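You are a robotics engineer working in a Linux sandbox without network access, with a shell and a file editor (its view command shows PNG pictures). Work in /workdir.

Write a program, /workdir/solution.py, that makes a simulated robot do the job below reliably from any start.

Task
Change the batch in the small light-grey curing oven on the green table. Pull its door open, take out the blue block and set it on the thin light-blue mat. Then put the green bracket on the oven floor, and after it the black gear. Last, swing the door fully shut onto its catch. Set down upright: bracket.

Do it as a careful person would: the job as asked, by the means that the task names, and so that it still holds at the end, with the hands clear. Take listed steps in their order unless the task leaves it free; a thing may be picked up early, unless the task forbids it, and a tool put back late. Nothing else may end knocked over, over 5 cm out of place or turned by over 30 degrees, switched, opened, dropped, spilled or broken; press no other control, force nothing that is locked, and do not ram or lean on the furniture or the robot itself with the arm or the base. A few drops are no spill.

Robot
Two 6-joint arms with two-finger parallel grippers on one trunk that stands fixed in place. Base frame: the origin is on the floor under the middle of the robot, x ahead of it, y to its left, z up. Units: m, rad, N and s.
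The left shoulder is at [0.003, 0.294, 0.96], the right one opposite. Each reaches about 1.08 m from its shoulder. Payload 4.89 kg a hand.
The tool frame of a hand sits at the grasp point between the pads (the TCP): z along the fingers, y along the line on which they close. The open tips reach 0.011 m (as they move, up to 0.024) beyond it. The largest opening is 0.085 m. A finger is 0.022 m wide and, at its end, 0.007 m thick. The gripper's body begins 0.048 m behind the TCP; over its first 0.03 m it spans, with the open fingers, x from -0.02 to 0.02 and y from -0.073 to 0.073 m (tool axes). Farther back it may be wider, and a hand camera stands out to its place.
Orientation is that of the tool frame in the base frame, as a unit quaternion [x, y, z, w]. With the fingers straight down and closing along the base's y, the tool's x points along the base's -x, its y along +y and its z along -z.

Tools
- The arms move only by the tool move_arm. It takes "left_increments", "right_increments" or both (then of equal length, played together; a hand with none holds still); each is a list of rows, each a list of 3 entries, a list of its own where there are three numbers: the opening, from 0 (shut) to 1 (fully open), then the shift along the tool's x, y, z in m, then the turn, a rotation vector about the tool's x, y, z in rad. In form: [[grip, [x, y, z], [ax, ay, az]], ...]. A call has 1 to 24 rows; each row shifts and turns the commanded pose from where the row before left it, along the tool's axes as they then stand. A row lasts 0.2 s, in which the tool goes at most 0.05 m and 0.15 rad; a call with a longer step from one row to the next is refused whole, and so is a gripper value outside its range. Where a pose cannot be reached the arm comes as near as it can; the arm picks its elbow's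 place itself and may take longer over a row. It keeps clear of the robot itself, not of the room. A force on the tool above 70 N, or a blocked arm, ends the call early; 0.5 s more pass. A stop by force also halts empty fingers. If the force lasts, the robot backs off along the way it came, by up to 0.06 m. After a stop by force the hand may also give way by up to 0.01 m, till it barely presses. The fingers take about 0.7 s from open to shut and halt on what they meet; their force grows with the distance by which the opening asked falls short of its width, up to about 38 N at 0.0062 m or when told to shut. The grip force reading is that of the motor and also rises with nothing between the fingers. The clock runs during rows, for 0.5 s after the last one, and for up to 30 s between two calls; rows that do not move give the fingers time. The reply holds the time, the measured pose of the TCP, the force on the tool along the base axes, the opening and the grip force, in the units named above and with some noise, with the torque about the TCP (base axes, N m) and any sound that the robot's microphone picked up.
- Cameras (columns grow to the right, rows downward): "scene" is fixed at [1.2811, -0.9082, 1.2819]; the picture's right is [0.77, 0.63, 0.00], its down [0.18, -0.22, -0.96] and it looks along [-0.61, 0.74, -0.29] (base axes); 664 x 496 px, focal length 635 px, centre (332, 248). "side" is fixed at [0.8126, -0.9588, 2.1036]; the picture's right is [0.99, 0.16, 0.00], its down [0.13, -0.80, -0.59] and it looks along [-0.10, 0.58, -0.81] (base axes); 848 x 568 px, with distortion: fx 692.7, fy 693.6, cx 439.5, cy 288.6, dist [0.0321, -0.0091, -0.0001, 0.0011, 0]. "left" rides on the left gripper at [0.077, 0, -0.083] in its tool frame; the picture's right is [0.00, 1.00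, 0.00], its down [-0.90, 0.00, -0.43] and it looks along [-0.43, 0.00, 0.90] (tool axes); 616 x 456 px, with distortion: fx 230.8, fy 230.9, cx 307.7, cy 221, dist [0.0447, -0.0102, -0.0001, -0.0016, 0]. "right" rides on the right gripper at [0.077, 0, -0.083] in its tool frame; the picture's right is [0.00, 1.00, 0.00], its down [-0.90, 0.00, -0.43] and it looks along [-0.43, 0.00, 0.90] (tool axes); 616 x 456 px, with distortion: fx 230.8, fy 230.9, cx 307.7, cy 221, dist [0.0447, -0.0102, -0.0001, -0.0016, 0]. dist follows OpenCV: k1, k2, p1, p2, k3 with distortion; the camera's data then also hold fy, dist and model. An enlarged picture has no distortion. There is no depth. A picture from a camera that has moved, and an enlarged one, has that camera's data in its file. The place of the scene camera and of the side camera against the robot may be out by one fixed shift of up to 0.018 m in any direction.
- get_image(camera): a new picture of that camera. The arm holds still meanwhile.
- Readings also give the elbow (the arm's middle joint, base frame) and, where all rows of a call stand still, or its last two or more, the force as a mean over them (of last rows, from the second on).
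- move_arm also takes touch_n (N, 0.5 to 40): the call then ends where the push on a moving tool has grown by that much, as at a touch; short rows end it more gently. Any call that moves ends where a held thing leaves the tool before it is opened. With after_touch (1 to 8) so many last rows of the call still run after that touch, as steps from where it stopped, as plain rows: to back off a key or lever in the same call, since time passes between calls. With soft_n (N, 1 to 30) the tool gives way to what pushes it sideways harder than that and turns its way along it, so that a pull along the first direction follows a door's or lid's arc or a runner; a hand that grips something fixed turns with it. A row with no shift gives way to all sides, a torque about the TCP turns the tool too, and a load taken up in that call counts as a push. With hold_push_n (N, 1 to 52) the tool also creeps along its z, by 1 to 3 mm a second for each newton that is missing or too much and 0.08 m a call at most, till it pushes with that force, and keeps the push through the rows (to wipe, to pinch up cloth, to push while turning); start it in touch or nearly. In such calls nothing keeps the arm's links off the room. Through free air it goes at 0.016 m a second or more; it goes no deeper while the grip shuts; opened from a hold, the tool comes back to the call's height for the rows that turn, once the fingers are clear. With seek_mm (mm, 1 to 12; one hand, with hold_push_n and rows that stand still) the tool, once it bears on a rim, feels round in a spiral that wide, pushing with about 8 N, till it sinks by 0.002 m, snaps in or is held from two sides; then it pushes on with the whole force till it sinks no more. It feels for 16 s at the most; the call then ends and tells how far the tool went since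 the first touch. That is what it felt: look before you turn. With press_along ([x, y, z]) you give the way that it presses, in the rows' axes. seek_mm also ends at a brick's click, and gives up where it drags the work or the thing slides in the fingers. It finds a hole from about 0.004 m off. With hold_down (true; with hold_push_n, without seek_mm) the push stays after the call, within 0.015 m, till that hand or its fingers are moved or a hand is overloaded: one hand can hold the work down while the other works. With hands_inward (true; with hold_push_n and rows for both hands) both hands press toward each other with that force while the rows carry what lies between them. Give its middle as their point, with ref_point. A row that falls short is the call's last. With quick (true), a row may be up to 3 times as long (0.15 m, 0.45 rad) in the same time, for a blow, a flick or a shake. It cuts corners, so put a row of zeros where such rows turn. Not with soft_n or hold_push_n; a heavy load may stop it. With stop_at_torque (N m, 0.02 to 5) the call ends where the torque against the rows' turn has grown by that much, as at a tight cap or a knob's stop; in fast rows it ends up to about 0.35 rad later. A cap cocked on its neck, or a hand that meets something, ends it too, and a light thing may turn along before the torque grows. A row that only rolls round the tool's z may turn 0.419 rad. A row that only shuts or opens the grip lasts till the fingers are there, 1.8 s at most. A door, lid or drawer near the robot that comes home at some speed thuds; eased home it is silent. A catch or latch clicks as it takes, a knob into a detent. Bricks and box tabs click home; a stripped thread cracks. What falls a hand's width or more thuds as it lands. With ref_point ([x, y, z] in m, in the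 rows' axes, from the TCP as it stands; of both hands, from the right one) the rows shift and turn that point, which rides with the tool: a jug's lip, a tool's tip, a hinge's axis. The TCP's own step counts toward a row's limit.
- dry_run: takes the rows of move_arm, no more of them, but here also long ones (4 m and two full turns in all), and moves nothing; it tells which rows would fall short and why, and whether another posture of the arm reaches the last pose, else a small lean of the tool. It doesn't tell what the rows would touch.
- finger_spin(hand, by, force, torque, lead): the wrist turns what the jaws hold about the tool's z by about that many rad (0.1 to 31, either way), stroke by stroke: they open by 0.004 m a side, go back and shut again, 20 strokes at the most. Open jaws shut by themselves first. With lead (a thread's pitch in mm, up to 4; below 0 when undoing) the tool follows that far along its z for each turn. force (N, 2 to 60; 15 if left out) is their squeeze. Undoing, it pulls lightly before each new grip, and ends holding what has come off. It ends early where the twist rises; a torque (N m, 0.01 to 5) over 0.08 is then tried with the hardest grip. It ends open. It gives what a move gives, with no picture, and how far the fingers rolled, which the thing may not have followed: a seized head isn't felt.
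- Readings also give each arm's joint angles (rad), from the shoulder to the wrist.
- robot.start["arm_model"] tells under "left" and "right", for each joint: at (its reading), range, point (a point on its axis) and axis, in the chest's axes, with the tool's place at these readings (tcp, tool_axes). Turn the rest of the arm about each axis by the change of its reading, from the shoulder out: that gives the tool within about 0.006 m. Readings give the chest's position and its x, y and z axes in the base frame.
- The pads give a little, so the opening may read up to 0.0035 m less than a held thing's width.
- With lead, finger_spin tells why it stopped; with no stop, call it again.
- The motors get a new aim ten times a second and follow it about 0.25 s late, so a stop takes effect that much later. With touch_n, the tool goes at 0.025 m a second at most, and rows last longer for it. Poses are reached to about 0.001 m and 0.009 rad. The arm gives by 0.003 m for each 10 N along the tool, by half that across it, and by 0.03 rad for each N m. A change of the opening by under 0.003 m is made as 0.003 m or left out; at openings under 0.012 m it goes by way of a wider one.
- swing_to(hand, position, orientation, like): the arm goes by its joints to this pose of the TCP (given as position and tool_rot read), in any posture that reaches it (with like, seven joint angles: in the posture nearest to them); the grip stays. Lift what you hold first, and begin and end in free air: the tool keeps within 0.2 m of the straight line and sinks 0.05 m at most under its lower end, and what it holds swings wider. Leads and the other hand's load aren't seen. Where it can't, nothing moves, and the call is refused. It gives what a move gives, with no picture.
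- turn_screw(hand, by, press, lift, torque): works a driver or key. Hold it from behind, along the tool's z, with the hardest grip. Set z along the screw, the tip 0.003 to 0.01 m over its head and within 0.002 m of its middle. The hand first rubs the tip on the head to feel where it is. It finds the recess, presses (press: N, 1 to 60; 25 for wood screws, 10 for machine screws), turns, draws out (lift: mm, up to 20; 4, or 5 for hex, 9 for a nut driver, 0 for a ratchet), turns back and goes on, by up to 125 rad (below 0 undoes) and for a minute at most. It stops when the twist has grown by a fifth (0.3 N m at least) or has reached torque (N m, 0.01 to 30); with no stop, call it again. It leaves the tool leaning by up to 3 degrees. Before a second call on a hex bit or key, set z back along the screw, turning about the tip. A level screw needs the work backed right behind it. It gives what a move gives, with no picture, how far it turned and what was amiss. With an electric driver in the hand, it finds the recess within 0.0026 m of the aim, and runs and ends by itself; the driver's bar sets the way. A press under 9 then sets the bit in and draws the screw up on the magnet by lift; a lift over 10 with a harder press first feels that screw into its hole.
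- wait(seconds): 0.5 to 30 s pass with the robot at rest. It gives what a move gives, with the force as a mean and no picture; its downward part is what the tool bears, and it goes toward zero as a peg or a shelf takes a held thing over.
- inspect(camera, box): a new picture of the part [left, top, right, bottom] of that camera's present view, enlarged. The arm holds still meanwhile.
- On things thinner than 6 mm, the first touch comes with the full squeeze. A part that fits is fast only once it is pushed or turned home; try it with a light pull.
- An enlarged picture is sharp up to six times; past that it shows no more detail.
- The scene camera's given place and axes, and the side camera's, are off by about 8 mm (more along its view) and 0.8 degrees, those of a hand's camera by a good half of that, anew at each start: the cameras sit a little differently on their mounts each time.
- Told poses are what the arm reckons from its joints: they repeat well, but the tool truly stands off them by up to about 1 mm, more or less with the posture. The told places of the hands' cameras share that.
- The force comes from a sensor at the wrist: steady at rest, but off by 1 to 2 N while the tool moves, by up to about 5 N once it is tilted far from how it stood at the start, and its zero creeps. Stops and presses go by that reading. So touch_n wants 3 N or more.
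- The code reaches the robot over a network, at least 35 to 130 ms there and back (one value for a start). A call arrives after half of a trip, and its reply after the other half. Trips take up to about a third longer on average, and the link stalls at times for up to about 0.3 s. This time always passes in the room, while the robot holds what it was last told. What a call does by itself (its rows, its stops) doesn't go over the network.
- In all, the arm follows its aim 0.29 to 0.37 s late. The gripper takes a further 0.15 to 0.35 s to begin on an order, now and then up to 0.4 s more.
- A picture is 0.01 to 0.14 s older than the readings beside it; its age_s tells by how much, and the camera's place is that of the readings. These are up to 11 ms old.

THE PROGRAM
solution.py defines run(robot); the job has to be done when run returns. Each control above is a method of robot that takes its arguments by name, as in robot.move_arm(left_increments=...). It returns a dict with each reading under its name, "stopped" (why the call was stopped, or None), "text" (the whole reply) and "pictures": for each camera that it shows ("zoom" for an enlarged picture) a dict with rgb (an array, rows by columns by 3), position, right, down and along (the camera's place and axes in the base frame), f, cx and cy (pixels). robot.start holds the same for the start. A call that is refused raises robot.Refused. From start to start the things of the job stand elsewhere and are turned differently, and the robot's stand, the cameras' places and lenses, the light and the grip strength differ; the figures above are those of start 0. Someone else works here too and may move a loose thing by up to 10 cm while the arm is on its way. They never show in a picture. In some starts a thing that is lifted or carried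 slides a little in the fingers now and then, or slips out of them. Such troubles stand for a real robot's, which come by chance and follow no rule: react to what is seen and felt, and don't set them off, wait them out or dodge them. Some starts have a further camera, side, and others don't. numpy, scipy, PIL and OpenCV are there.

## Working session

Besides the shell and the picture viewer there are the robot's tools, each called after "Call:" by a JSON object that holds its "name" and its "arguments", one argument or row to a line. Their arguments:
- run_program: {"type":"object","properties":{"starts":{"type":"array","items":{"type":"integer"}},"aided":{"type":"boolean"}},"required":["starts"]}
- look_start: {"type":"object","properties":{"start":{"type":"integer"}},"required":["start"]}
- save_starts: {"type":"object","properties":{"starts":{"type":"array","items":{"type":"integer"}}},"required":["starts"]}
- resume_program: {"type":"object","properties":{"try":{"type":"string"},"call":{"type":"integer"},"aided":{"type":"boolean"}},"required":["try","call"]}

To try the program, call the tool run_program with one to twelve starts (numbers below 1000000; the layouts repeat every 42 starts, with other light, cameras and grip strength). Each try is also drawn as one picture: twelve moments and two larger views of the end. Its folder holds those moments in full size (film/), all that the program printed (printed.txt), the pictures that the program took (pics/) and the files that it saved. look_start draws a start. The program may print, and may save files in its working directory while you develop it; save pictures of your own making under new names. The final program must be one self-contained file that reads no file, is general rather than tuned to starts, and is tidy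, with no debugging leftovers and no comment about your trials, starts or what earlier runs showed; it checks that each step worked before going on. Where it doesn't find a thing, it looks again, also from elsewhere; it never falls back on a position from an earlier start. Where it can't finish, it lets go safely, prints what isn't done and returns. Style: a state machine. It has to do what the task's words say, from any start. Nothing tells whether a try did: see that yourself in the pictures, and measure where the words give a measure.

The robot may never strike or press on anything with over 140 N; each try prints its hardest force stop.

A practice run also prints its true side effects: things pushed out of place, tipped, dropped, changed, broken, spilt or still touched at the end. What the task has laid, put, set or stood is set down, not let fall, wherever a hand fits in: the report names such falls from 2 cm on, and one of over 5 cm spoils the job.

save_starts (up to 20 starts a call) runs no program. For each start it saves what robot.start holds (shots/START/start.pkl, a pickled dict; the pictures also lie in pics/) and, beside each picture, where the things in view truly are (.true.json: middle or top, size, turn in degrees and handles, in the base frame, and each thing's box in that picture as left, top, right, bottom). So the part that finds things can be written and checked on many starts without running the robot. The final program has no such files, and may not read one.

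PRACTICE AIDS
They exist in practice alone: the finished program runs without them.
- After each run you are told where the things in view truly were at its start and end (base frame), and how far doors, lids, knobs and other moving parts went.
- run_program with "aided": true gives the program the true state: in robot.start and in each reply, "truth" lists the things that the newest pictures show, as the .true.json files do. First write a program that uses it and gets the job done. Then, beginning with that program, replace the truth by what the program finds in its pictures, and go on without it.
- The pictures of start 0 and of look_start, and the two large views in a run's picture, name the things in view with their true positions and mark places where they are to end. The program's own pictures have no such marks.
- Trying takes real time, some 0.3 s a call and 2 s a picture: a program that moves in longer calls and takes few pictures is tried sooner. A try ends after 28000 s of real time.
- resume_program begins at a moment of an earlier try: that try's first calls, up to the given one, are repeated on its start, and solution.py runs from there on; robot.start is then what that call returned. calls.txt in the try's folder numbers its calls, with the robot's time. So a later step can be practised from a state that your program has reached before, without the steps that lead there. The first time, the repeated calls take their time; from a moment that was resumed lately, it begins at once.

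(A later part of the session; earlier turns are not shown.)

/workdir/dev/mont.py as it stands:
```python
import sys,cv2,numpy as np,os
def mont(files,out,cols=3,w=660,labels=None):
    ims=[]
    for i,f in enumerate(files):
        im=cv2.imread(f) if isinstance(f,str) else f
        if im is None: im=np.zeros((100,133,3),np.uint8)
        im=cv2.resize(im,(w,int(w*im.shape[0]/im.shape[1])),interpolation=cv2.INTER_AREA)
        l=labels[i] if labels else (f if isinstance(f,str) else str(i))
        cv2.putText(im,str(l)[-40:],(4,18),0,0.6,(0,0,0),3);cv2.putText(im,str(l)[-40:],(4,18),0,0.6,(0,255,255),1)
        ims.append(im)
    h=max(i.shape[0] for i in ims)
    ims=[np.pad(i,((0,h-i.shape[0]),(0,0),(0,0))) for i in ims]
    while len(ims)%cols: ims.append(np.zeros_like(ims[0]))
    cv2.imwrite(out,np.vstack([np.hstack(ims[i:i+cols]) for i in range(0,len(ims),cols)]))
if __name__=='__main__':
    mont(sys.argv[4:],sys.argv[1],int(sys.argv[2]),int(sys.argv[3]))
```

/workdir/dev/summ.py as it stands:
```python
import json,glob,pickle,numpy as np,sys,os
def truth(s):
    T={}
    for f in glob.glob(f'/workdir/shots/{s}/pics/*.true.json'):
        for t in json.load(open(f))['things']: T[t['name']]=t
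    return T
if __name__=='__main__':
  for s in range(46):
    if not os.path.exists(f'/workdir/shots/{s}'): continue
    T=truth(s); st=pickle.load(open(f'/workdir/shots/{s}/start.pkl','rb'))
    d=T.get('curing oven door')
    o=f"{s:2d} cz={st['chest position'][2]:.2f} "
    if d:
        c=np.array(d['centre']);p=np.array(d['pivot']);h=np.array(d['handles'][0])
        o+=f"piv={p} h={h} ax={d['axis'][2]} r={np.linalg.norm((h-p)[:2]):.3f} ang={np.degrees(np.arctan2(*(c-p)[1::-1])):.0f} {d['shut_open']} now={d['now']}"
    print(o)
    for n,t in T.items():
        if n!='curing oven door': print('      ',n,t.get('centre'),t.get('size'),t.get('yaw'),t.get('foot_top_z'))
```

View /workdir/dev/m1.png

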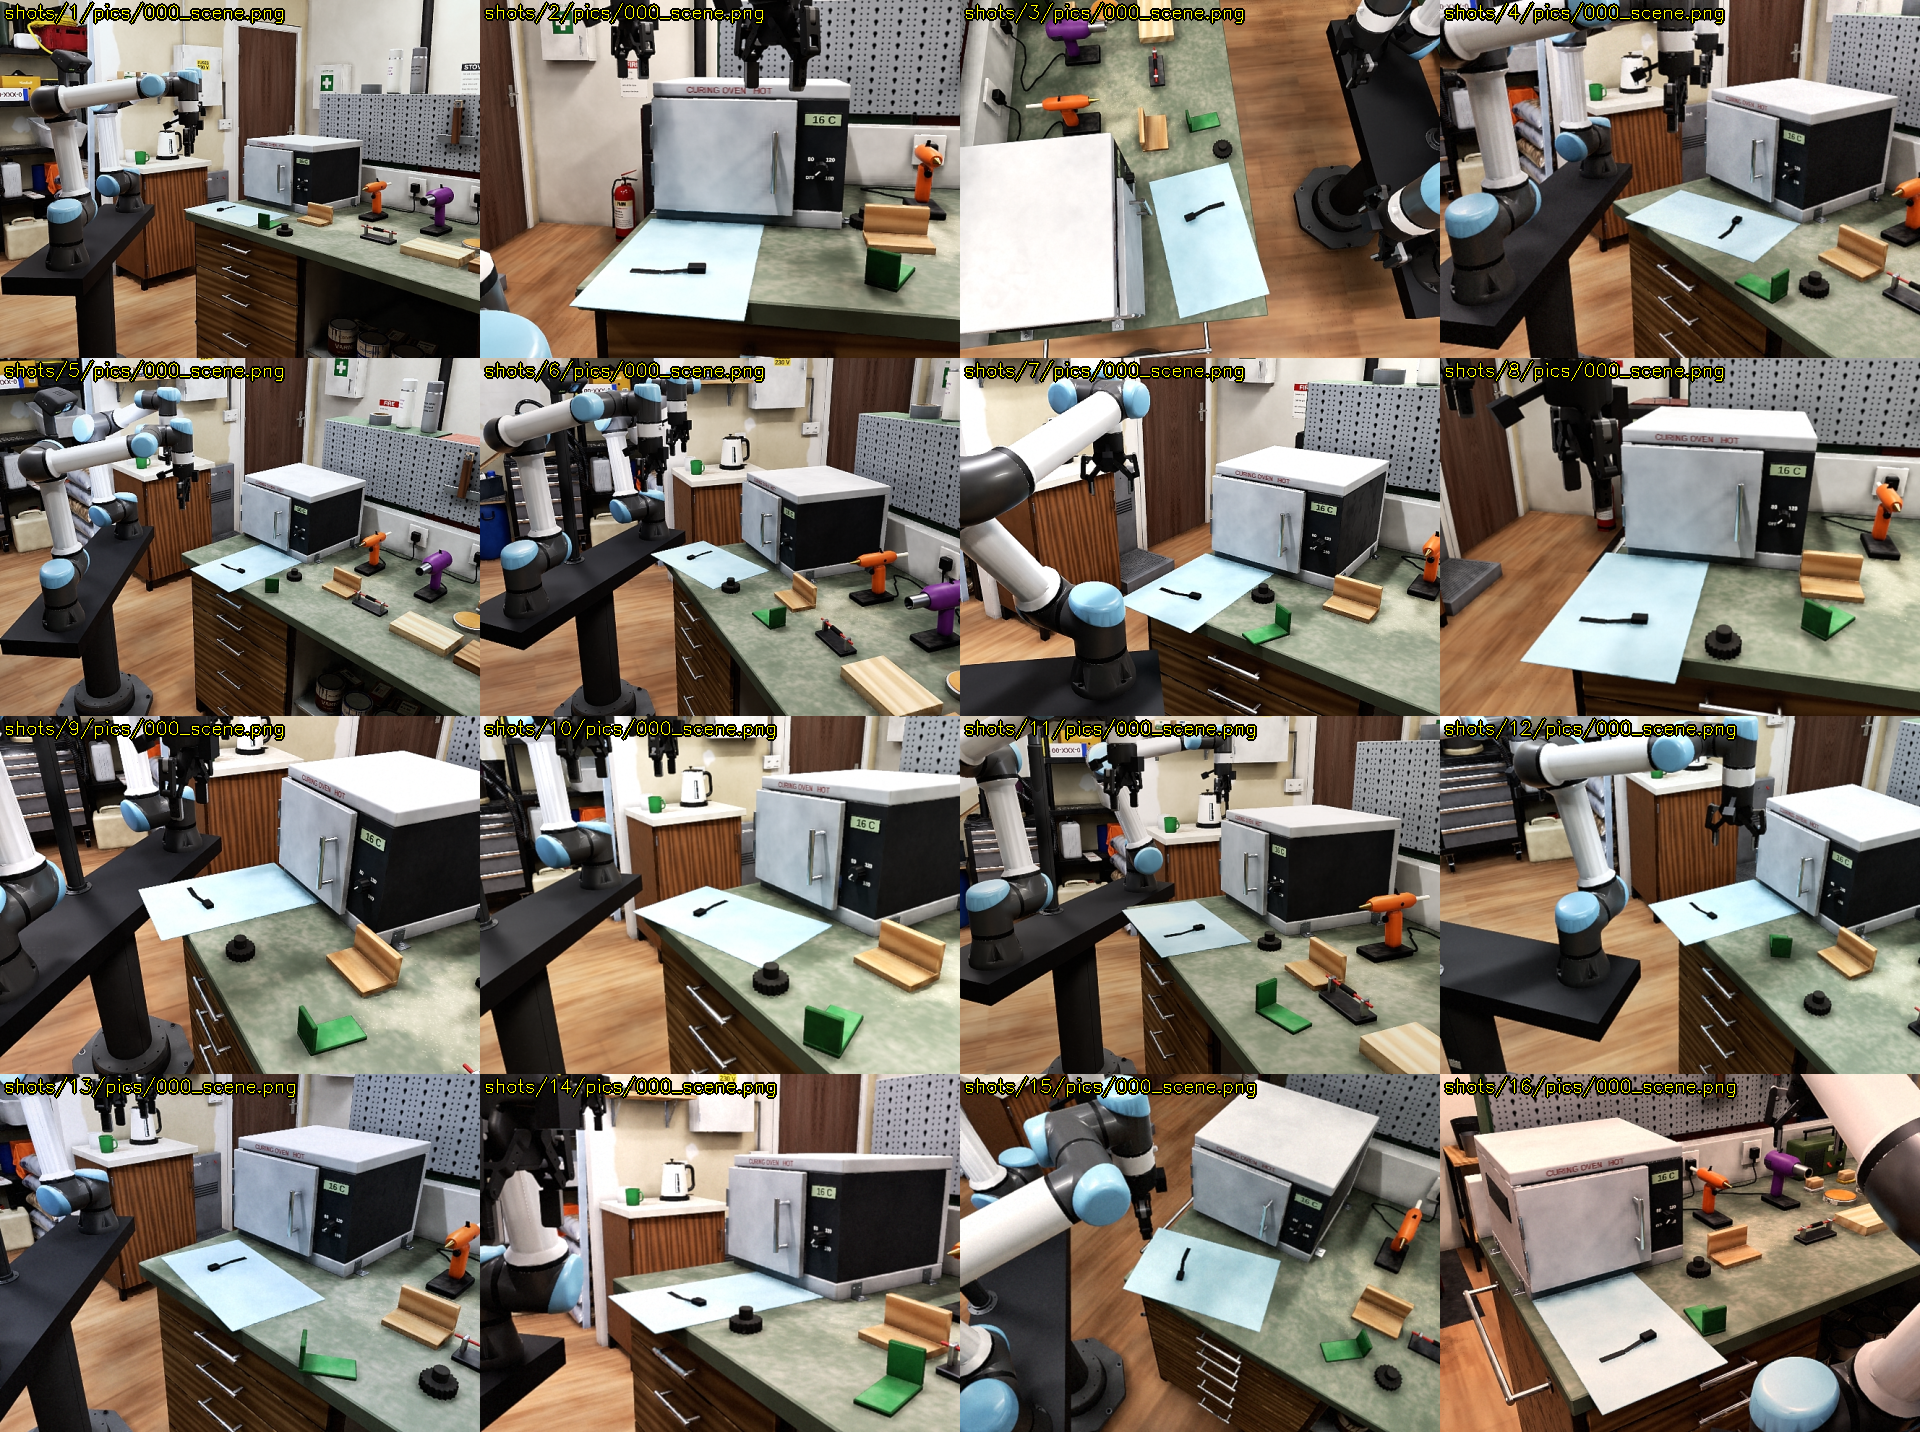

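View /workdir/dev/m2.png

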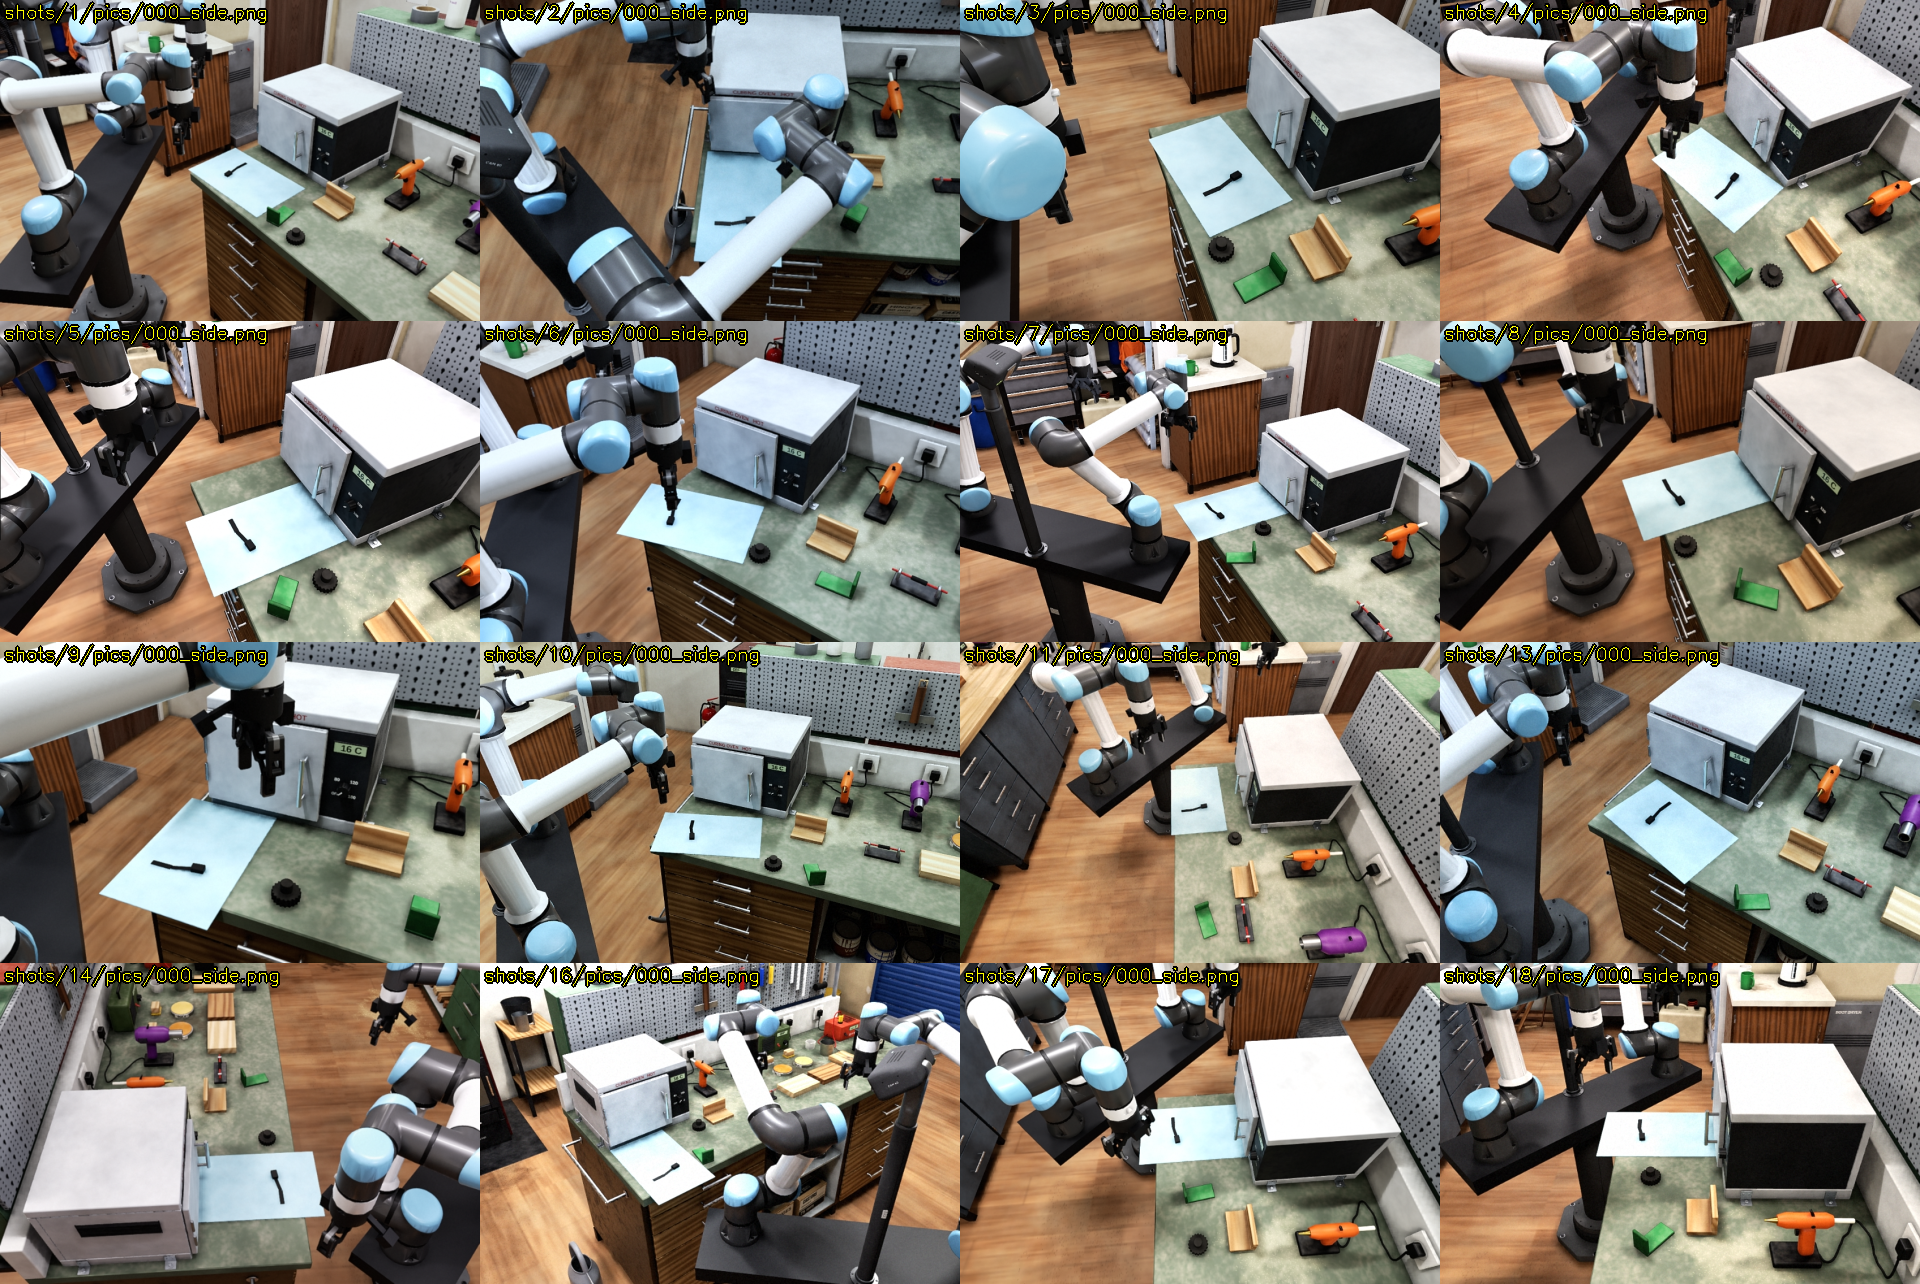

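```bash
cd /workdir; cat > dev/summ2.py <<'E'
import sys; sys.path.insert(0,'/workdir/dev')
from summ import *
def frame(T):
    d=T['curing oven door'];c=np.array(d['centre']);p=np.array(d['pivot'])
    a=np.degrees(np.arctan2(*(c-p)[1::-1])); a=np.radians(round((a-3.5)/45)*45)
    return p[:2],a
if __name__=='__main__':
  for s in range(46):
    T=truth(s); p,a=frame(T)
    R=np.array([[np.cos(a),np.sin(a)],[-np.sin(a),np.cos(a)]])
    f=lambda x:'(%6.3f %6.3f)'%tuple(R@(np.array(x[:2])-p))
    o=f"{s:2d} a={np.degrees(a):4.0f} base{f([0,0])} L{f([.06,.42])} R{f([.06,-.42])}"
    for n,k in (('powder-coated block','blk'),('repair mat','mat'),('freshly painted bracket','br'),('greasy gear','g')):
        if n in T: o+=f" {k}{f(T[n]['centre'])}"+(f"{(T[n]['yaw']-np.degrees(a)+180)%360-180:5.0f}" if k!='g' else '')
        else: o+=' '*24
    print(o)
  T=truth(12);p,a=frame(T);R=np.array([[np.cos(a),np.sin(a)],[-np.sin(a),np.cos(a)]])
  for n,t in T.items():
    for k in('centre','top','pivot'):
        if k in t: print(n,k,f(t[k]),t[k][2])
    if 'handles' in t: print(n,'h',f(t['handles'][0]))
E
python3 dev/summ2.py
```

```text
 0 a= -45 base(-0.282 -0.520) L(-0.537 -0.180) R( 0.057 -0.774)                         mat( 0.163 -0.216)  -83 br( 0.782 -0.182)  -90 g( 0.429 -0.142)
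 1 a= -45 base(-0.332 -0.620) L(-0.586 -0.281) R( 0.008 -0.875)                         mat( 0.140 -0.178)   93 br( 0.394 -0.221)  102 g( 0.508 -0.262)
 2 a= -45 base(-0.282 -0.419) L(-0.537 -0.080) R( 0.057 -0.674) blk( 0.160  0.272)  -49 mat( 0.112 -0.180) -180 br( 0.458 -0.201)   62 g( 0.448  0.052)
 3 a= -90 base( 0.468 -0.920) L( 0.048 -0.860) R( 0.888 -0.860) blk( 0.175  0.111) -104 mat( 0.201 -0.177)  -81 br( 0.565 -0.207)  -82 g( 0.461 -0.256)
 4 a= -45 base(-0.282 -0.470) L(-0.537 -0.131) R( 0.057 -0.725) blk( 0.081  0.242)  -42 mat( 0.246 -0.165)  -72 br( 0.561 -0.281) -172 g( 0.628 -0.195)
 5 a= -45 base(-0.332 -0.620) L(-0.586 -0.281) R( 0.008 -0.875) blk( 0.241  0.078) -133 mat( 0.248 -0.180) -180 br( 0.443 -0.226)  134 g( 0.452 -0.111)
 6 a= -45 base(-0.281 -0.570) L(-0.536 -0.231) R( 0.058 -0.824) blk( 0.243  0.128) -124 mat( 0.124 -0.188)  106 br( 0.598 -0.174) -175 g( 0.375 -0.198)
 7 a=-135 base(-0.182 -0.870) L(-0.521 -1.125) R( 0.073 -0.531) blk( 0.191  0.185)  -25 mat( 0.089 -0.181) -180 br( 0.359 -0.280) -115 g( 0.264 -0.131)
 8 a= -45 base(-0.332 -0.620) L(-0.586 -0.281) R( 0.008 -0.875)                         mat( 0.070 -0.180) -180 br( 0.438 -0.174)   52 g( 0.257 -0.283)
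 9 a= -45 base(-0.282 -0.470) L(-0.537 -0.131) R( 0.057 -0.725)                         mat( 0.063 -0.180) -180 br( 0.561 -0.189)   86 g( 0.298 -0.240)
10 a= -45 base(-0.332 -0.620) L(-0.586 -0.281) R( 0.008 -0.875) blk( 0.221  0.074)  136 mat( 0.150 -0.178)  105 br( 0.571 -0.260)  115 g( 0.431 -0.267)
11 a= -45 base(-0.332 -0.470) L(-0.587 -0.130) R( 0.007 -0.724) blk( 0.175  0.090)   33 mat( 0.202 -0.213)  -89 br( 0.765 -0.205)   15 g( 0.445 -0.057)
12 a=-135 base(-0.181 -0.970) L(-0.520 -1.225) R( 0.074 -0.631)                         mat( 0.094 -0.180) -180 br( 0.340 -0.152)  146 g( 0.578 -0.226)
13 a= -45 base(-0.332 -0.520) L(-0.586 -0.180) R( 0.008 -0.774) blk( 0.232  0.215)  -19 mat( 0.209 -0.177)   78 br( 0.578 -0.284)   35 g( 0.736 -0.186)
14 a= -45 base( 0.318 -0.970) L( 0.064 -0.631) R( 0.658 -1.225)                         mat( 0.238 -0.180) -180 br( 0.728 -0.205)  -75 g( 0.426 -0.229)
15 a= -45 base(-0.332 -0.520) L(-0.586 -0.180) R( 0.008 -0.774) blk( 0.162  0.238) -156 mat( 0.161 -0.182)  103 br( 0.583 -0.191) -140 g( 0.699 -0.202)
16 a= -45 base( 0.467 -0.920) L( 0.213 -0.581) R( 0.807 -1.175)                         mat( 0.124 -0.180) -180 br( 0.286 -0.245)   82 g( 0.388 -0.066)
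17 a= -45 base(-0.332 -0.470) L(-0.586 -0.131) R( 0.008 -0.725) blk( 0.254  0.199)   61 mat( 0.159 -0.180) -180 br( 0.412 -0.171)   98 g( 0.576 -0.185)
18 a= -45 base(-0.282 -0.520) L(-0.537 -0.180) R( 0.057 -0.774)                         mat( 0.086 -0.180) -180 br( 0.544 -0.174)  138 g( 0.315 -0.198)
19 a= -45 base(-0.282 -0.470) L(-0.537 -0.131) R( 0.057 -0.725)                         mat( 0.138 -0.180)   78 br( 0.575 -0.244) -122 g( 0.489  0.071)
20 a= -45 base(-0.282 -0.470) L(-0.537 -0.131) R( 0.057 -0.725) blk( 0.247  0.233)  -65 mat( 0.227 -0.180) -180 br( 0.464 -0.232)   39 g( 0.504 -0.013)
21 a= -90 base( 0.368 -0.920) L(-0.052 -0.860) R( 0.788 -0.860)                         mat( 0.124 -0.176)   82 br( 0.425 -0.265)  103 g( 0.547 -0.252)
22 a= -45 base(-0.332 -0.520) L(-0.586 -0.180) R( 0.008 -0.774) blk( 0.230  0.146)   96 mat( 0.093 -0.180) -180 br( 0.360 -0.247)   63 g( 0.261 -0.165)
23 a= -45 base(-0.281 -0.570) L(-0.536 -0.231) R( 0.058 -0.824) blk( 0.202  0.085)  -56 mat( 0.110 -0.180) -180 br( 0.351 -0.199)  -20 g( 0.520 -0.250)
24 a= -45 base(-0.332 -0.420) L(-0.587 -0.081) R( 0.007 -0.675) blk( 0.124  0.211)  -68 mat( 0.153 -0.181) -180 br( 0.537 -0.185) -147 g( 0.390 -0.096)
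25 a= -45 base(-0.382 -0.570) L(-0.636 -0.231) R(-0.042 -0.824) blk( 0.203  0.214)   -1 mat( 0.148 -0.180) -180 br( 0.497 -0.210)  -12 g( 0.353 -0.269)
26 a= -90 base( 0.368 -0.920) L(-0.052 -0.860) R( 0.788 -0.860) blk( 0.193  0.205)   48 mat( 0.150 -0.182)   86 br( 0.420 -0.295)    7 g( 0.522 -0.277)
27 a= -45 base(-0.282 -0.470) L(-0.537 -0.131) R( 0.057 -0.725) blk( 0.099  0.229)    4 mat( 0.165 -0.187)   86 br( 0.607 -0.231)    1 g( 0.537 -0.145)
28 a= -90 base( 0.568 -0.920) L( 0.148 -0.860) R( 0.988 -0.860) blk( 0.096  0.103)  -18 mat( 0.077 -0.180) -180 br( 0.618 -0.207)  159 g( 0.329 -0.242)
29 a= -45 base(-0.382 -0.570) L(-0.636 -0.231) R(-0.042 -0.824) blk( 0.083  0.218)  -24 mat( 0.196 -0.214)  -96 br( 0.745 -0.200)  149 g( 0.537 -0.179)
30 a= -45 base(-0.382 -0.570) L(-0.636 -0.231) R(-0.042 -0.824) blk( 0.141  0.263)  160 mat( 0.066 -0.180) -180 br( 0.486 -0.216)  -52 g( 0.383 -0.187)
31 a= -45 base(-0.282 -0.470) L(-0.537 -0.131) R( 0.057 -0.725) blk( 0.209  0.194)   90 mat( 0.149 -0.173)   85 br( 0.501 -0.205)   62 g( 0.457  0.055)
32 a= -90 base( 0.718 -0.870) L( 0.298 -0.810) R( 1.138 -0.810) blk( 0.187  0.114) -153 mat( 0.132 -0.201)   87 br( 0.646 -0.246)  179 g( 0.651 -0.143)
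33 a= -45 base(-0.282 -0.470) L(-0.537 -0.131) R( 0.057 -0.725) blk( 0.176  0.257)  174 mat( 0.175 -0.217)  -90 br( 0.457 -0.158)  105 g( 0.548 -0.233)
34 a= -90 base(-0.282 -0.670) L(-0.702 -0.610) R( 0.138 -0.610)                         mat( 0.106 -0.180) -180 br( 0.286 -0.246) -114 g( 0.563 -0.268)
35 a= -90 base( 0.468 -0.920) L( 0.048 -0.860) R( 0.888 -0.860) blk( 0.207  0.091)   36 mat( 0.125 -0.169)   75 br( 0.391 -0.237)   81 g( 0.520 -0.267)
36 a= -45 base( 0.368 -1.020) L( 0.113 -0.680) R( 0.707 -1.274) blk( 0.120  0.198)   14 mat( 0.185 -0.175) -112 br( 0.538 -0.186) -134 g( 0.377 -0.033)
37 a= -45 base(-0.432 -0.520) L(-0.687 -0.180) R(-0.093 -0.774) blk( 0.107  0.241)   38 mat( 0.198 -0.191)   98 br( 0.499 -0.274)  -32 g( 0.594 -0.177)
38 a= -90 base( 0.468 -0.920) L( 0.048 -0.860) R( 0.888 -0.860)                         mat( 0.223 -0.165)  -72 br( 0.663 -0.275) -155 g( 0.680 -0.144)
39 a= -45 base( 0.417 -0.970) L( 0.163 -0.631) R( 0.757 -1.225)                         mat( 0.165 -0.183)  -95 br( 0.573 -0.224)  -94 g( 0.478 -0.219)
40 a= -45 base(-0.332 -0.620) L(-0.586 -0.281) R( 0.008 -0.875) blk( 0.232  0.095)  -91 mat( 0.134 -0.181) -180 br( 0.417 -0.286)   10 g( 0.604 -0.236)
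41 a= -45 base(-0.281 -0.570) L(-0.536 -0.231) R( 0.058 -0.824) blk( 0.155  0.097)  137 mat( 0.156 -0.180) -180 br( 0.556 -0.226) -124 g( 0.390 -0.172)
42 a= -45 base(-0.282 -0.520) L(-0.537 -0.180) R( 0.057 -0.774) blk( 0.083  0.120)  162 mat( 0.163 -0.216)  -83 br( 0.782 -0.182)  -90 g( 0.429 -0.142)
43 a= -45 base(-0.332 -0.620) L(-0.586 -0.281) R( 0.008 -0.875)                         mat( 0.140 -0.178)   93 br( 0.394 -0.221)  102 g( 0.508 -0.262)
44 a= -45 base(-0.282 -0.419) L(-0.537 -0.080) R( 0.057 -0.674)                         mat( 0.112 -0.180) -180 br( 0.458 -0.201)   62 g( 0.448  0.052)
45 a= -90 base( 0.468 -0.920) L( 0.048 -0.860) R( 0.888 -0.860)                         mat( 0.201 -0.177)  -81 br( 0.565 -0.207)  -82 g( 0.461 -0.256)
curing oven door centre ( 0.151  0.009) 1.049
curing oven door pivot ( 0.000  0.000) 0.93
curing oven door h ( 0.257 -0.032)
repair mat centre ( 0.094 -0.180) 0.901
freshly painted bracket centre ( 0.340 -0.152) 0.93
floor of the curing oven top ( 0.158  0.160) 0.94
greasy gear centre ( 0.578 -0.226) 0.92
strap buckle centre ( 0.080 -0.248) 0.909
curing oven dial centre ( 0.349  0.011) 1.03
curing oven dial pivot ( 0.349  0.021) 1.03
curing oven dial h ( 0.349  0.009)
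wooden box corner centre ( 0.479 -0.049) 0.935
assembly table left top drawer centre ( 0.299 -0.110) 0.786
assembly table left top drawer h ( 0.299 -0.323)
```

Call:
{"name": "look_start", "arguments": {
  "start": 2
}}

```text
clock: 0.0
left_position: [0.4616, 0.1067, 1.2189]
left_tool_rot: [0.001, 1.0, 0.0, -0.001]
left_ft_force: [0.0, 0.0, 0.0]
left_wrist_torque: [0.0, 0.0, 0.0]
left_grip_width: 0.0853
left_grasp_force: 0.1
left_joint angles: [0.396, 0.017, 0.0, 1.36, 1.375, 1.571, 0.394]
left_elbow: [0.064, 0.411, 1.3848]
right_position: [0.481, -0.2876, 1.2148]
right_tool_rot: [0.0, 1.0, 0.0, 0.0]
right_ft_force: [0.0, 0.0, 0.0]
right_wrist_torque: [0.0, 0.0, 0.0]
right_grip_width: 0.0853
right_grasp_force: 0.1
right_joint angles: [-0.003, -0.15, 0.0, 1.525, 1.375, 1.571, -0.003]
right_elbow: [-0.004, -0.413, 1.3799]
chest position: [-0.0001, -0.0, 0.96]
chest axes: [[1.0, -0.0002, 0.0], [0.0002, 1.0, 0.0], [0.0, 0.0, 1.0]]
pictures: runs/004_start2/pics/000_scene.png, runs/004_start2/pics/000_right.png, runs/004_start2/pics/000_left.png, runs/004_start2/pics/000_side.png
```

```bash
cd /workdir; cat > solution.py <<'E'
import numpy as np, time, os, sys
def run(robot):
    print(os.getcwd(), sys.version, [a for a in dir(robot) if not a.startswith('__')])
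    s=robot.start
    for t in s['truth']: print(t) 
    print(s['truth'])
    t=time.time()
    r=robot.inspect(camera='scene', box=[220,100,540,330]); print(time.time()-t, r.keys(), r['text'], {k:{a:(b if a!='rgb' else b.shape) for a,b in v.items()} for k,v in r['pictures'].items()})
    r=robot.inspect(camera='scene', box=[380,150,520,300])
    t=time.time()
    r=robot.move_arm(left_increments=[[1,[0.04,0,-0.02],[0,0,0.1]]]*6, right_increments=[[1,[0.04,0,-0.02],[0,0,0.1]]]*6); print(time.time()-t, r.keys(), r['text'], r['pictures'].keys())
    t=time.time()
    r=robot.move_arm(right_increments=[[0,[0,0,0],[0,0,0]]]); print(time.time()-t, r.keys(), r['text'], r['pictures'].keys())
    t=time.time()
    r=robot.dry_run(right_increments=[[0,[0,0,0.1],[0,0,0]],[0,[0,0,0],[0,0,3.0]],[0,[0.4,0,0],[0,0,0.0]]]); print(time.time()-t, r)
    t=time.time()
    r=robot.get_image(camera='right'); print(time.time()-t, r['text'])
    r=robot.inspect(camera='right', box=[100,200,516,456]);print({k:{a:(b if a!='rgb' else b.shape) for a,b in v.items()} for k,v in r['pictures'].items()})
    r=robot.wait(seconds=1); print(r['text'])
E
```

```text
(no output)
```

Call:
{"name": "run_program", "arguments": {
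  "starts": [2],
  "aided": true
}}

```text
start 2: the program ran to its end; ended at 7 s after 8 calls; force stops 0; side effects: none; picture: runs/005_start2/film.png
truly, at the start (base frame, m): curing oven door middle [0.609, -0.002, 1.049], turned to 0.0 degrees (shut 0.0, open 105.0); powder-coated block middle [0.801, 0.176, 0.952], turned -94.0 degrees; repair mat middle [0.448, -0.109, 0.901], turned 135.0 degrees; freshly painted bracket middle [0.678, -0.369, 0.93], turned 17.0 degrees; greasy gear middle [0.849, -0.183, 0.922], turned 45.0 degrees; strap buckle middle [0.389, -0.147, 0.909], turned 143.0 degrees; curing oven dial middle [0.75, -0.142, 1.03], turned to -0.0 degrees (shut 0.0, open 270.0); wooden box corner middle [0.812, -0.289, 0.935], turned -45.0 degrees
truly, at the end (base frame, m): curing oven door middle [0.609, -0.002, 1.049], turned to 0.0 degrees (shut 0.0, open 105.0); powder-coated block middle [0.801, 0.176, 0.952], turned -94.0 degrees; repair mat middle [0.448, -0.109, 0.901], turned 135.0 degrees; freshly painted bracket middle [0.678, -0.369, 0.93], turned 17.0 degrees; greasy gear middle [0.849, -0.183, 0.922], turned 45.0 degrees
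truly, parts that move: curing oven door turns from 0 (shut) to 105 (open) degrees: 0 at the start, 0 to 0 on the way, 0 at the end; curing oven dial turns from 0 (shut) to 270 (open) degrees: -0 at the start, -0 to -0 on the way, -0 at the end
44]
right joints allow a turn about the tool's z of: [2.094, -3.84]
chest position: [-0.0, -0.0, 0.96]
chest axes: [[1.0, 0.0, -0.0001], [0.0, 1.0, 0.0], [0.0001, 0.0, 1.0]] dict_keys([])
0.4725217819213867 {'stopped': None, 'text': 'right hand would fall short: row 2, 3 (row 2: joint 6 at its end (1 is at the shoulder); short by 0.002 m and 0.785 rad; another posture of the arm reaches the last pose)', 'right hand would fall short': 'row 2, 3 (row 2: joint 6 at its end (1 is at the shoulder); short by 0.002 m and 0.785 rad; another posture of the arm reaches the last pose)', 'truth': [{'name': 'curing oven door', 'centre': [0.609, -0.002, 1.049], 'handles': [[0.655, -0.106, 1.049]], 'moves': 'turns', 'axis': [0.0, 0.0, -1.0], 'pivot': [0.496, 0.097, 0.93], 'now': 0.0, 'shut_open': [0.0, 105.0]}, {'name': 'powder-coated block', 'centre': [0.801, 0.176, 0.952], 'size': [0.09, 0.05, 0.025], 'yaw': -94.0, 'tilt': 0, 'foot_top_z': [0.94, 0.965]}, {'name': 'repair mat', 'centre': [0.448, -0.109, 0.901], 'size': [0.25, 0.4, 0.003], 'yaw': 135.0, 'tilt': 0, 'foot_top_z': [0.9, 0.903]}, {'name': 'freshly painted bracket', 'centre': [0.678, -0.369, 0.93], 'size': [0.1, 0.05, 0.06], 'yaw': 17.0, 'tilt': 0, 'foot_top_z': [0.9, 0.96]}, {'name': 'greasy gear', 'centre': [0.849, -0.183, 0.922], 'size': [0.059, 0.059, 0.04], 'yaw': 45.0, 'tilt': 3, 'foot_top_z': [0.899, 0.944]}], 'pictures': {}}
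1.3330674171447754 taken
{'zoom': {'position': array([ 0.188 , -0.1844,  1.4173]), 'right': array([0.564 , 0.8258, 0.0026]), 'down': array([ 0.7445, -0.5098,  0.4311]), 'along': array([ 0.3573, -0.2413, -0.9023]), 'f': 351.6, 'cx': 306.2, 'cy': 108.0, 'age_s': 0.092, 'rgb': (456, 616, 3)}}
clock: 7.4
left_position: [0.2336, 0.1648, 1.3383]
left_tool_rot: [0.296, 0.955, -0.001, 0.0]
left_ft_force: [-0.2, 0.9, -0.9]
left_mean force: [-0.17, 0.94, -0.57]
left_wrist_torque: [-0.11, -0.01, 0.0]
left_grip_width: 0.0853
left_grasp_force: 0.0
left_joint angles: [0.522, -0.351, 0.0, 1.321, 0.97, 1.569, -0.077]
left_elbow: [-0.0699, 0.487, 1.3589]
right_position: [0.2518, -0.229, 1.3344]
right_tool_rot: [0.296, 0.955, 0.001, 0.001]
right_ft_force: [0.1, 0.8, 0.0]
right_mean force: [0.12, 0.96, 0.18]
right_wrist_torque: [-0.11, 0.01, 0.0]
right_grip_width: 0.0
right_grasp_force: 21.8
right_joint angles: [0.265, -0.442, 0.0, 1.379, 0.941, 1.571, 0.866]
right_elbow: [-0.1167, -0.4608, 1.344]
chest position: [-0.0001, -0.0, 0.96]
chest axes: [[1.0, 0.0, 0.0], [0.0, 1.0, 0.0], [0.0, 0.0, 1.0]]
```

```bash
cd /workdir; ls -R runs/005_start2; cut -c1-900 runs/005_start2/printed.txt | head -90; cat runs/005_start2/calls.txt
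```

```text
runs/005_start2:
calls.txt
film
film.png
pics
printed.txt
solution.py

runs/005_start2/film:
00_0s.png
01_0s.png
02_0s.png
03_6s.png
04_6s.png
05_6s.png
06_6s.png
07_6s.png
08_6s.png
09_7s.png
10_7s.png
11_7s.png

runs/005_start2/pics:
000_left.json
000_left.png
000_right.json
000_right.png
000_scene.json
000_scene.png
000_side.json
000_side.png
001_zoom.json
001_zoom.png
002_zoom.json
002_zoom.png
007_right.json
007_right.png
008_zoom.json
008_zoom.png
/workdir/runs/005_start2 3.13.15 (main, Aug  5 2026, 12:25:43) [GCC 15.3.0] ['Refused', '_answer', '_n', 'start']
{'name': 'curing oven door', 'centre': [0.609, -0.002, 1.049], 'handles': [[0.655, -0.106, 1.049]], 'moves': 'turns', 'axis': [0.0, 0.0, -1.0], 'pivot': [0.496, 0.097, 0.93], 'now': 0.0, 'shut_open': [0.0, 105.0]}
{'name': 'powder-coated block', 'centre': [0.801, 0.176, 0.952], 'size': [0.09, 0.05, 0.025], 'yaw': -94.0, 'tilt': 0, 'foot_top_z': [0.94, 0.965]}
{'name': 'repair mat', 'centre': [0.448, -0.109, 0.901], 'size': [0.25, 0.4, 0.003], 'yaw': 135.0, 'tilt': 0, 'foot_top_z': [0.9, 0.903]}
{'name': 'freshly painted bracket', 'centre': [0.678, -0.369, 0.93], 'size': [0.1, 0.05, 0.06], 'yaw': 17.0, 'tilt': 0, 'foot_top_z': [0.9, 0.96]}
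{'name': 'greasy gear', 'centre': [0.849, -0.183, 0.922], 'size': [0.059, 0.059, 0.04], 'yaw': 45.0, 'tilt': 3, 'foot_top_z': [0.899, 0.944]}
{'name': 'strap buckle', 'centre': [0.389, -0.147, 0.909], 'size': [0.126, 0.023, 0.013], 'yaw': 143.0, 'tilt': 0, 'foot_top_z': [0.903, 0.916]}
{'name': 'curing oven dial', 'centre': [0.75, -0.142, 1.03], 'handles': [[0.749, -0.142, 1.03]], 'moves': 'turns', 'axis': [0.71, 0.71, 0.0], 'pivot': [0.757, -0.135, 1.03], 'now': -0.0, 'shut_open': [0.0, 270.0]}
{'name': 'wooden box corner', 'centre': [0.812, -0.289, 0.935], 'size': [0.12, 0.08, 0.07], 'yaw': -45.0, 'tilt': 0, 'foot_top_z': [0.9, 0.97]}
[{'name': 'curing oven door', 'centre': [0.609, -0.002, 1.049], 'handles': [[0.655, -0.106, 1.049]], 'moves': 'turns', 'axis': [0.0, 0.0, -1.0], 'pivot': [0.496, 0.097, 0.93], 'now': 0.0, 'shut_open': [0.0, 105.0]}, {'name': 'powder-coated block', 'centre': [0.801, 0.176, 0.952], 'size': [0.09, 0.05, 0.025], 'yaw': -94.0, 'tilt': 0, 'foot_top_z': [0.94, 0.965]}, {'name': 'repair mat', 'centre': [0.448, -0.109, 0.901], 'size': [0.25, 0.4, 0.003], 'yaw': 135.0, 'tilt': 0, 'foot_top_z': [0.9, 0.903]}, {'name': 'freshly painted bracket', 'centre': [0.678, -0.369, 0.93], 'size': [0.1, 0.05, 0.06], 'yaw': 17.0, 'tilt': 0, 'foot_top_z': [0.9, 0.96]}, {'name': 'greasy gear', 'centre': [0.849, -0.183, 0.922], 'size': [0.059, 0.059, 0.04], 'yaw': 45.0, 'tilt': 3, 'foot_top_z': [0.899, 0.944]}, {'name': 'strap buckle', 'centre': [0.389, -0.147, 0.909], 'size': [0.126, 0.023, 0.013], 'yaw': 143.0, '
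0.751110315322876 dict_keys(['stopped', 'text', '2.08 times; it has an f, cx and cy of its own', 'truth', 'pictures']) 2.08 times; it has an f, cx and cy of its own {'zoom': {'position': array([ 0.0164, -0.8112,  1.2539]), 'right': array([ 0.8018, -0.5976,  0.    ]), 'down': array([-0.1382, -0.1854, -0.9729]), 'along': array([ 0.5814,  0.7801, -0.2312]), 'f': 1392.4, 'cx': 232.4, 'cy': 316.5, 'age_s': 0.124, 'rgb': (496, 664, 3)}}
4.767289161682129 dict_keys(['stopped', 'text', 'clock', 'left_position', 'left_tool_rot', 'left_ft_force', 'left_wrist_torque', 'left_grip_width', 'left_grasp_force', 'left_joint angles', 'left_elbow', 'right_position', 'right_tool_rot', 'right_ft_force', 'right_wrist_torque', 'right_grip_width', 'right_grasp_force', 'right_joint angles', 'right_elbow', "left joints allow a turn about the tool's z of", "right joints allow a turn about the tool's z of", 'chest position', 'chest axes', 'truth', 'pictures']) clock: 2.9
left_position: [0.2336, 0.1647, 1.3383]
left_tool_rot: [0.296, 0.955, -0.001, 0.0]
left_ft_force: [-0.1, 1.0, -0.1]
left_wrist_torque: [-0.12, 0.0, 0.01]
left_grip_width: 0.0853
left_grasp_force: 0.1
left_joint angles: [0.522, -0.349, 0.0, 1.321, 0.97, 1.569, -0.077]
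left_elbow: [-0.0699, 0.487, 1.3589]
right_position: [0.253, -0.2288, 1.3346]
right_tool_rot: [0.296, 0.955, 0.001, 0.001]
right_ft_force: [0.0, 0.6, 0.2]
right_wrist_torque: [-0.08, -0.01, 0.01]
right_grip_width: 0.0853
right_grasp_force: 0.1
right_joint angles: [0.265, -0.438, 0.0, 1.379, 0.942, 1.571, 0.864]
right_elbow: [-0.116, -0.461, 1.3451]
left joints allow a turn about the tool's z of: [2.967, -3.142]
right joints allow a turn about the tool's z of: [2.094, -3.84]
chest position: [-0.0002, -0.0, 0.96]
chest axes: [[1.0, 0.0, 0.0], [0.0, 1.0, 0.0], [0.0, 0.0, 1.0]] dict_keys([])
5.108669281005859 dict_keys(['stopped', 'text', 'clock', 'left_position', 'left_tool_rot', 'left_ft_force', 'left_mean force', 'left_wrist_torque', 'left_grip_width', 'left_grasp_force', 'left_joint angles', 'left_elbow', 'right_position', 'right_tool_rot', 'right_ft_force', 'right_mean force', 'right_wrist_torque', 'right_grip_width', 'right_grasp_force', 'right_joint angles', 'right_elbow', "right joints allow a turn about the tool's z of", 'chest position', 'chest axes', 'truth', 'pictures']) clock: 5.7
left_position: [0.2337, 0.1648, 1.3383]
left_tool_rot: [0.296, 0.955, -0.001, 0.0]
left_ft_force: [-0.2, 1.0, -0.5]
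left_mean force: [-0.17, 0.96, -0.59]
left_wrist_torque: [-0.12, -0.01, 0.0]
left_grip_width: 0.0853
left_grasp_force: 0.0
left_joint angles: [0.522, -0.351, 0.0, 1.321, 0.97, 1.569, -0.077]
left_elbow: [-0.0699, 0.487, 1.3589]
right_position: [0.2518, -0.2289, 1.3344]
right_tool_rot: [0.296, 0.955, 0.001, 0.001]
right_ft_force: [0.1, 1.1, -0.1]
right_mean force: [-0.19, 0.74, 0.27]
right_wrist_torque: [-0.14, 0.01, 0.0]
right_grip_width: 0.0
right_grasp_force: 21.3
right_joint angles: [0.265, -0.442, 0.0, 1.379, 0.941, 1.571, 0.866]
right_elbow: [-0.1167, -0.4608, 1.344]
right joints allow a turn about the tool's z of: [2.094, -3.84]
chest position: [-0.0, -0.0, 0.96]
chest axes: [[1.0, 0.0, -0.0001], [0.0, 1.0, 0.0], [0.0001, 0.0, 1.0]] dict_keys([])
0.4725217819213867 {'stopped': None, 'text': 'right hand would fall short: row 2, 3 (row 2: joint 6 at its end (1 is at the shoulder); short by 0.002 m and 0.785 rad; another posture of the arm reaches the last pose)', 'right hand would fall short': 'row 2, 3 (row 2: joint 6 at its end (1 is at the shoulder); short by 0.002 m and 0.785 rad; another posture of the arm reaches the last pose)', 'truth': [{'name': 'curing oven door', 'centre': [0.609, -0.002, 1.049], 'handles': [[0.655, -0.106, 1.049]], 'moves': 'turns', 'axis': [0.0, 0.0, -1.0], 'pivot': [0.496, 0.097, 0.93], 'now': 0.0, 'shut_open': [0.0, 105.0]}, {'name': 'powder-coated block', 'centre': [0.801, 0.176, 0.952], 'size': [0.09, 0.05, 0.025], 'yaw': -94.0, 'tilt': 0, 'foot_top_z': [0.94, 0.965]}, {'name': 'repair mat', 'centre': [0.448, -0.109, 0.901], 'size': [0.25, 0.4, 0.003], 'yaw': 135.0, 'tilt': 0, 'foot_top_z': [0.9, 0
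1.3330674171447754 taken
{'zoom': {'position': array([ 0.188 , -0.1844,  1.4173]), 'right': array([0.564 , 0.8258, 0.0026]), 'down': array([ 0.7445, -0.5098,  0.4311]), 'along': array([ 0.3573, -0.2413, -0.9023]), 'f': 351.6, 'cx': 306.2, 'cy': 108.0, 'age_s': 0.092, 'rgb': (456, 616, 3)}}
clock: 7.4
left_position: [0.2336, 0.1648, 1.3383]
left_tool_rot: [0.296, 0.955, -0.001, 0.0]
left_ft_force: [-0.2, 0.9, -0.9]
left_mean force: [-0.17, 0.94, -0.57]
left_wrist_torque: [-0.11, -0.01, 0.0]
left_grip_width: 0.0853
left_grasp_force: 0.0
left_joint angles: [0.522, -0.351, 0.0, 1.321, 0.97, 1.569, -0.077]
left_elbow: [-0.0699, 0.487, 1.3589]
right_position: [0.2518, -0.229, 1.3344]
right_tool_rot: [0.296, 0.955, 0.001, 0.001]
right_ft_force: [0.1, 0.8, 0.0]
right_mean force: [0.12, 0.96, 0.18]
right_wrist_torque: [-0.11, 0.01, 0.0]
right_grip_width: 0.0
right_grasp_force: 21.8
right_joint angles: [0.265, -0.442, 0.0, 1.379, 0.941, 1.571, 0.866]
right_elbow: [-0.1167, -0.4608, 1.344]
chest position: [-0.0001, -0.0, 0.96]
chest axes: [[1.0, 0.0, 0.0], [0.0, 1.0, 0.0], [0.0, 0.0, 1.0]]
1 0.1 s inspect
2 0.1 s inspect
3 2.9 s move_arm
4 5.7 s move_arm
5 5.7 s dry_run
6 5.8 s get_image
7 5.8 s inspect
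8 7.4 s wait
```

```bash
cd /workdir; python3 dev/mont.py dev/m1.png 2 760 runs/005_start2/pics/{001_zoom,002_zoom,007_right,008_zoom}.png; python3 dev/mont.py dev/m2.png 4 480 $(for s in 2 3 7 12 14 16 28 34; do echo shots/$s/pics/000_left.png shots/$s/pics/000_right.png; done)
```

```text
(no output)
```

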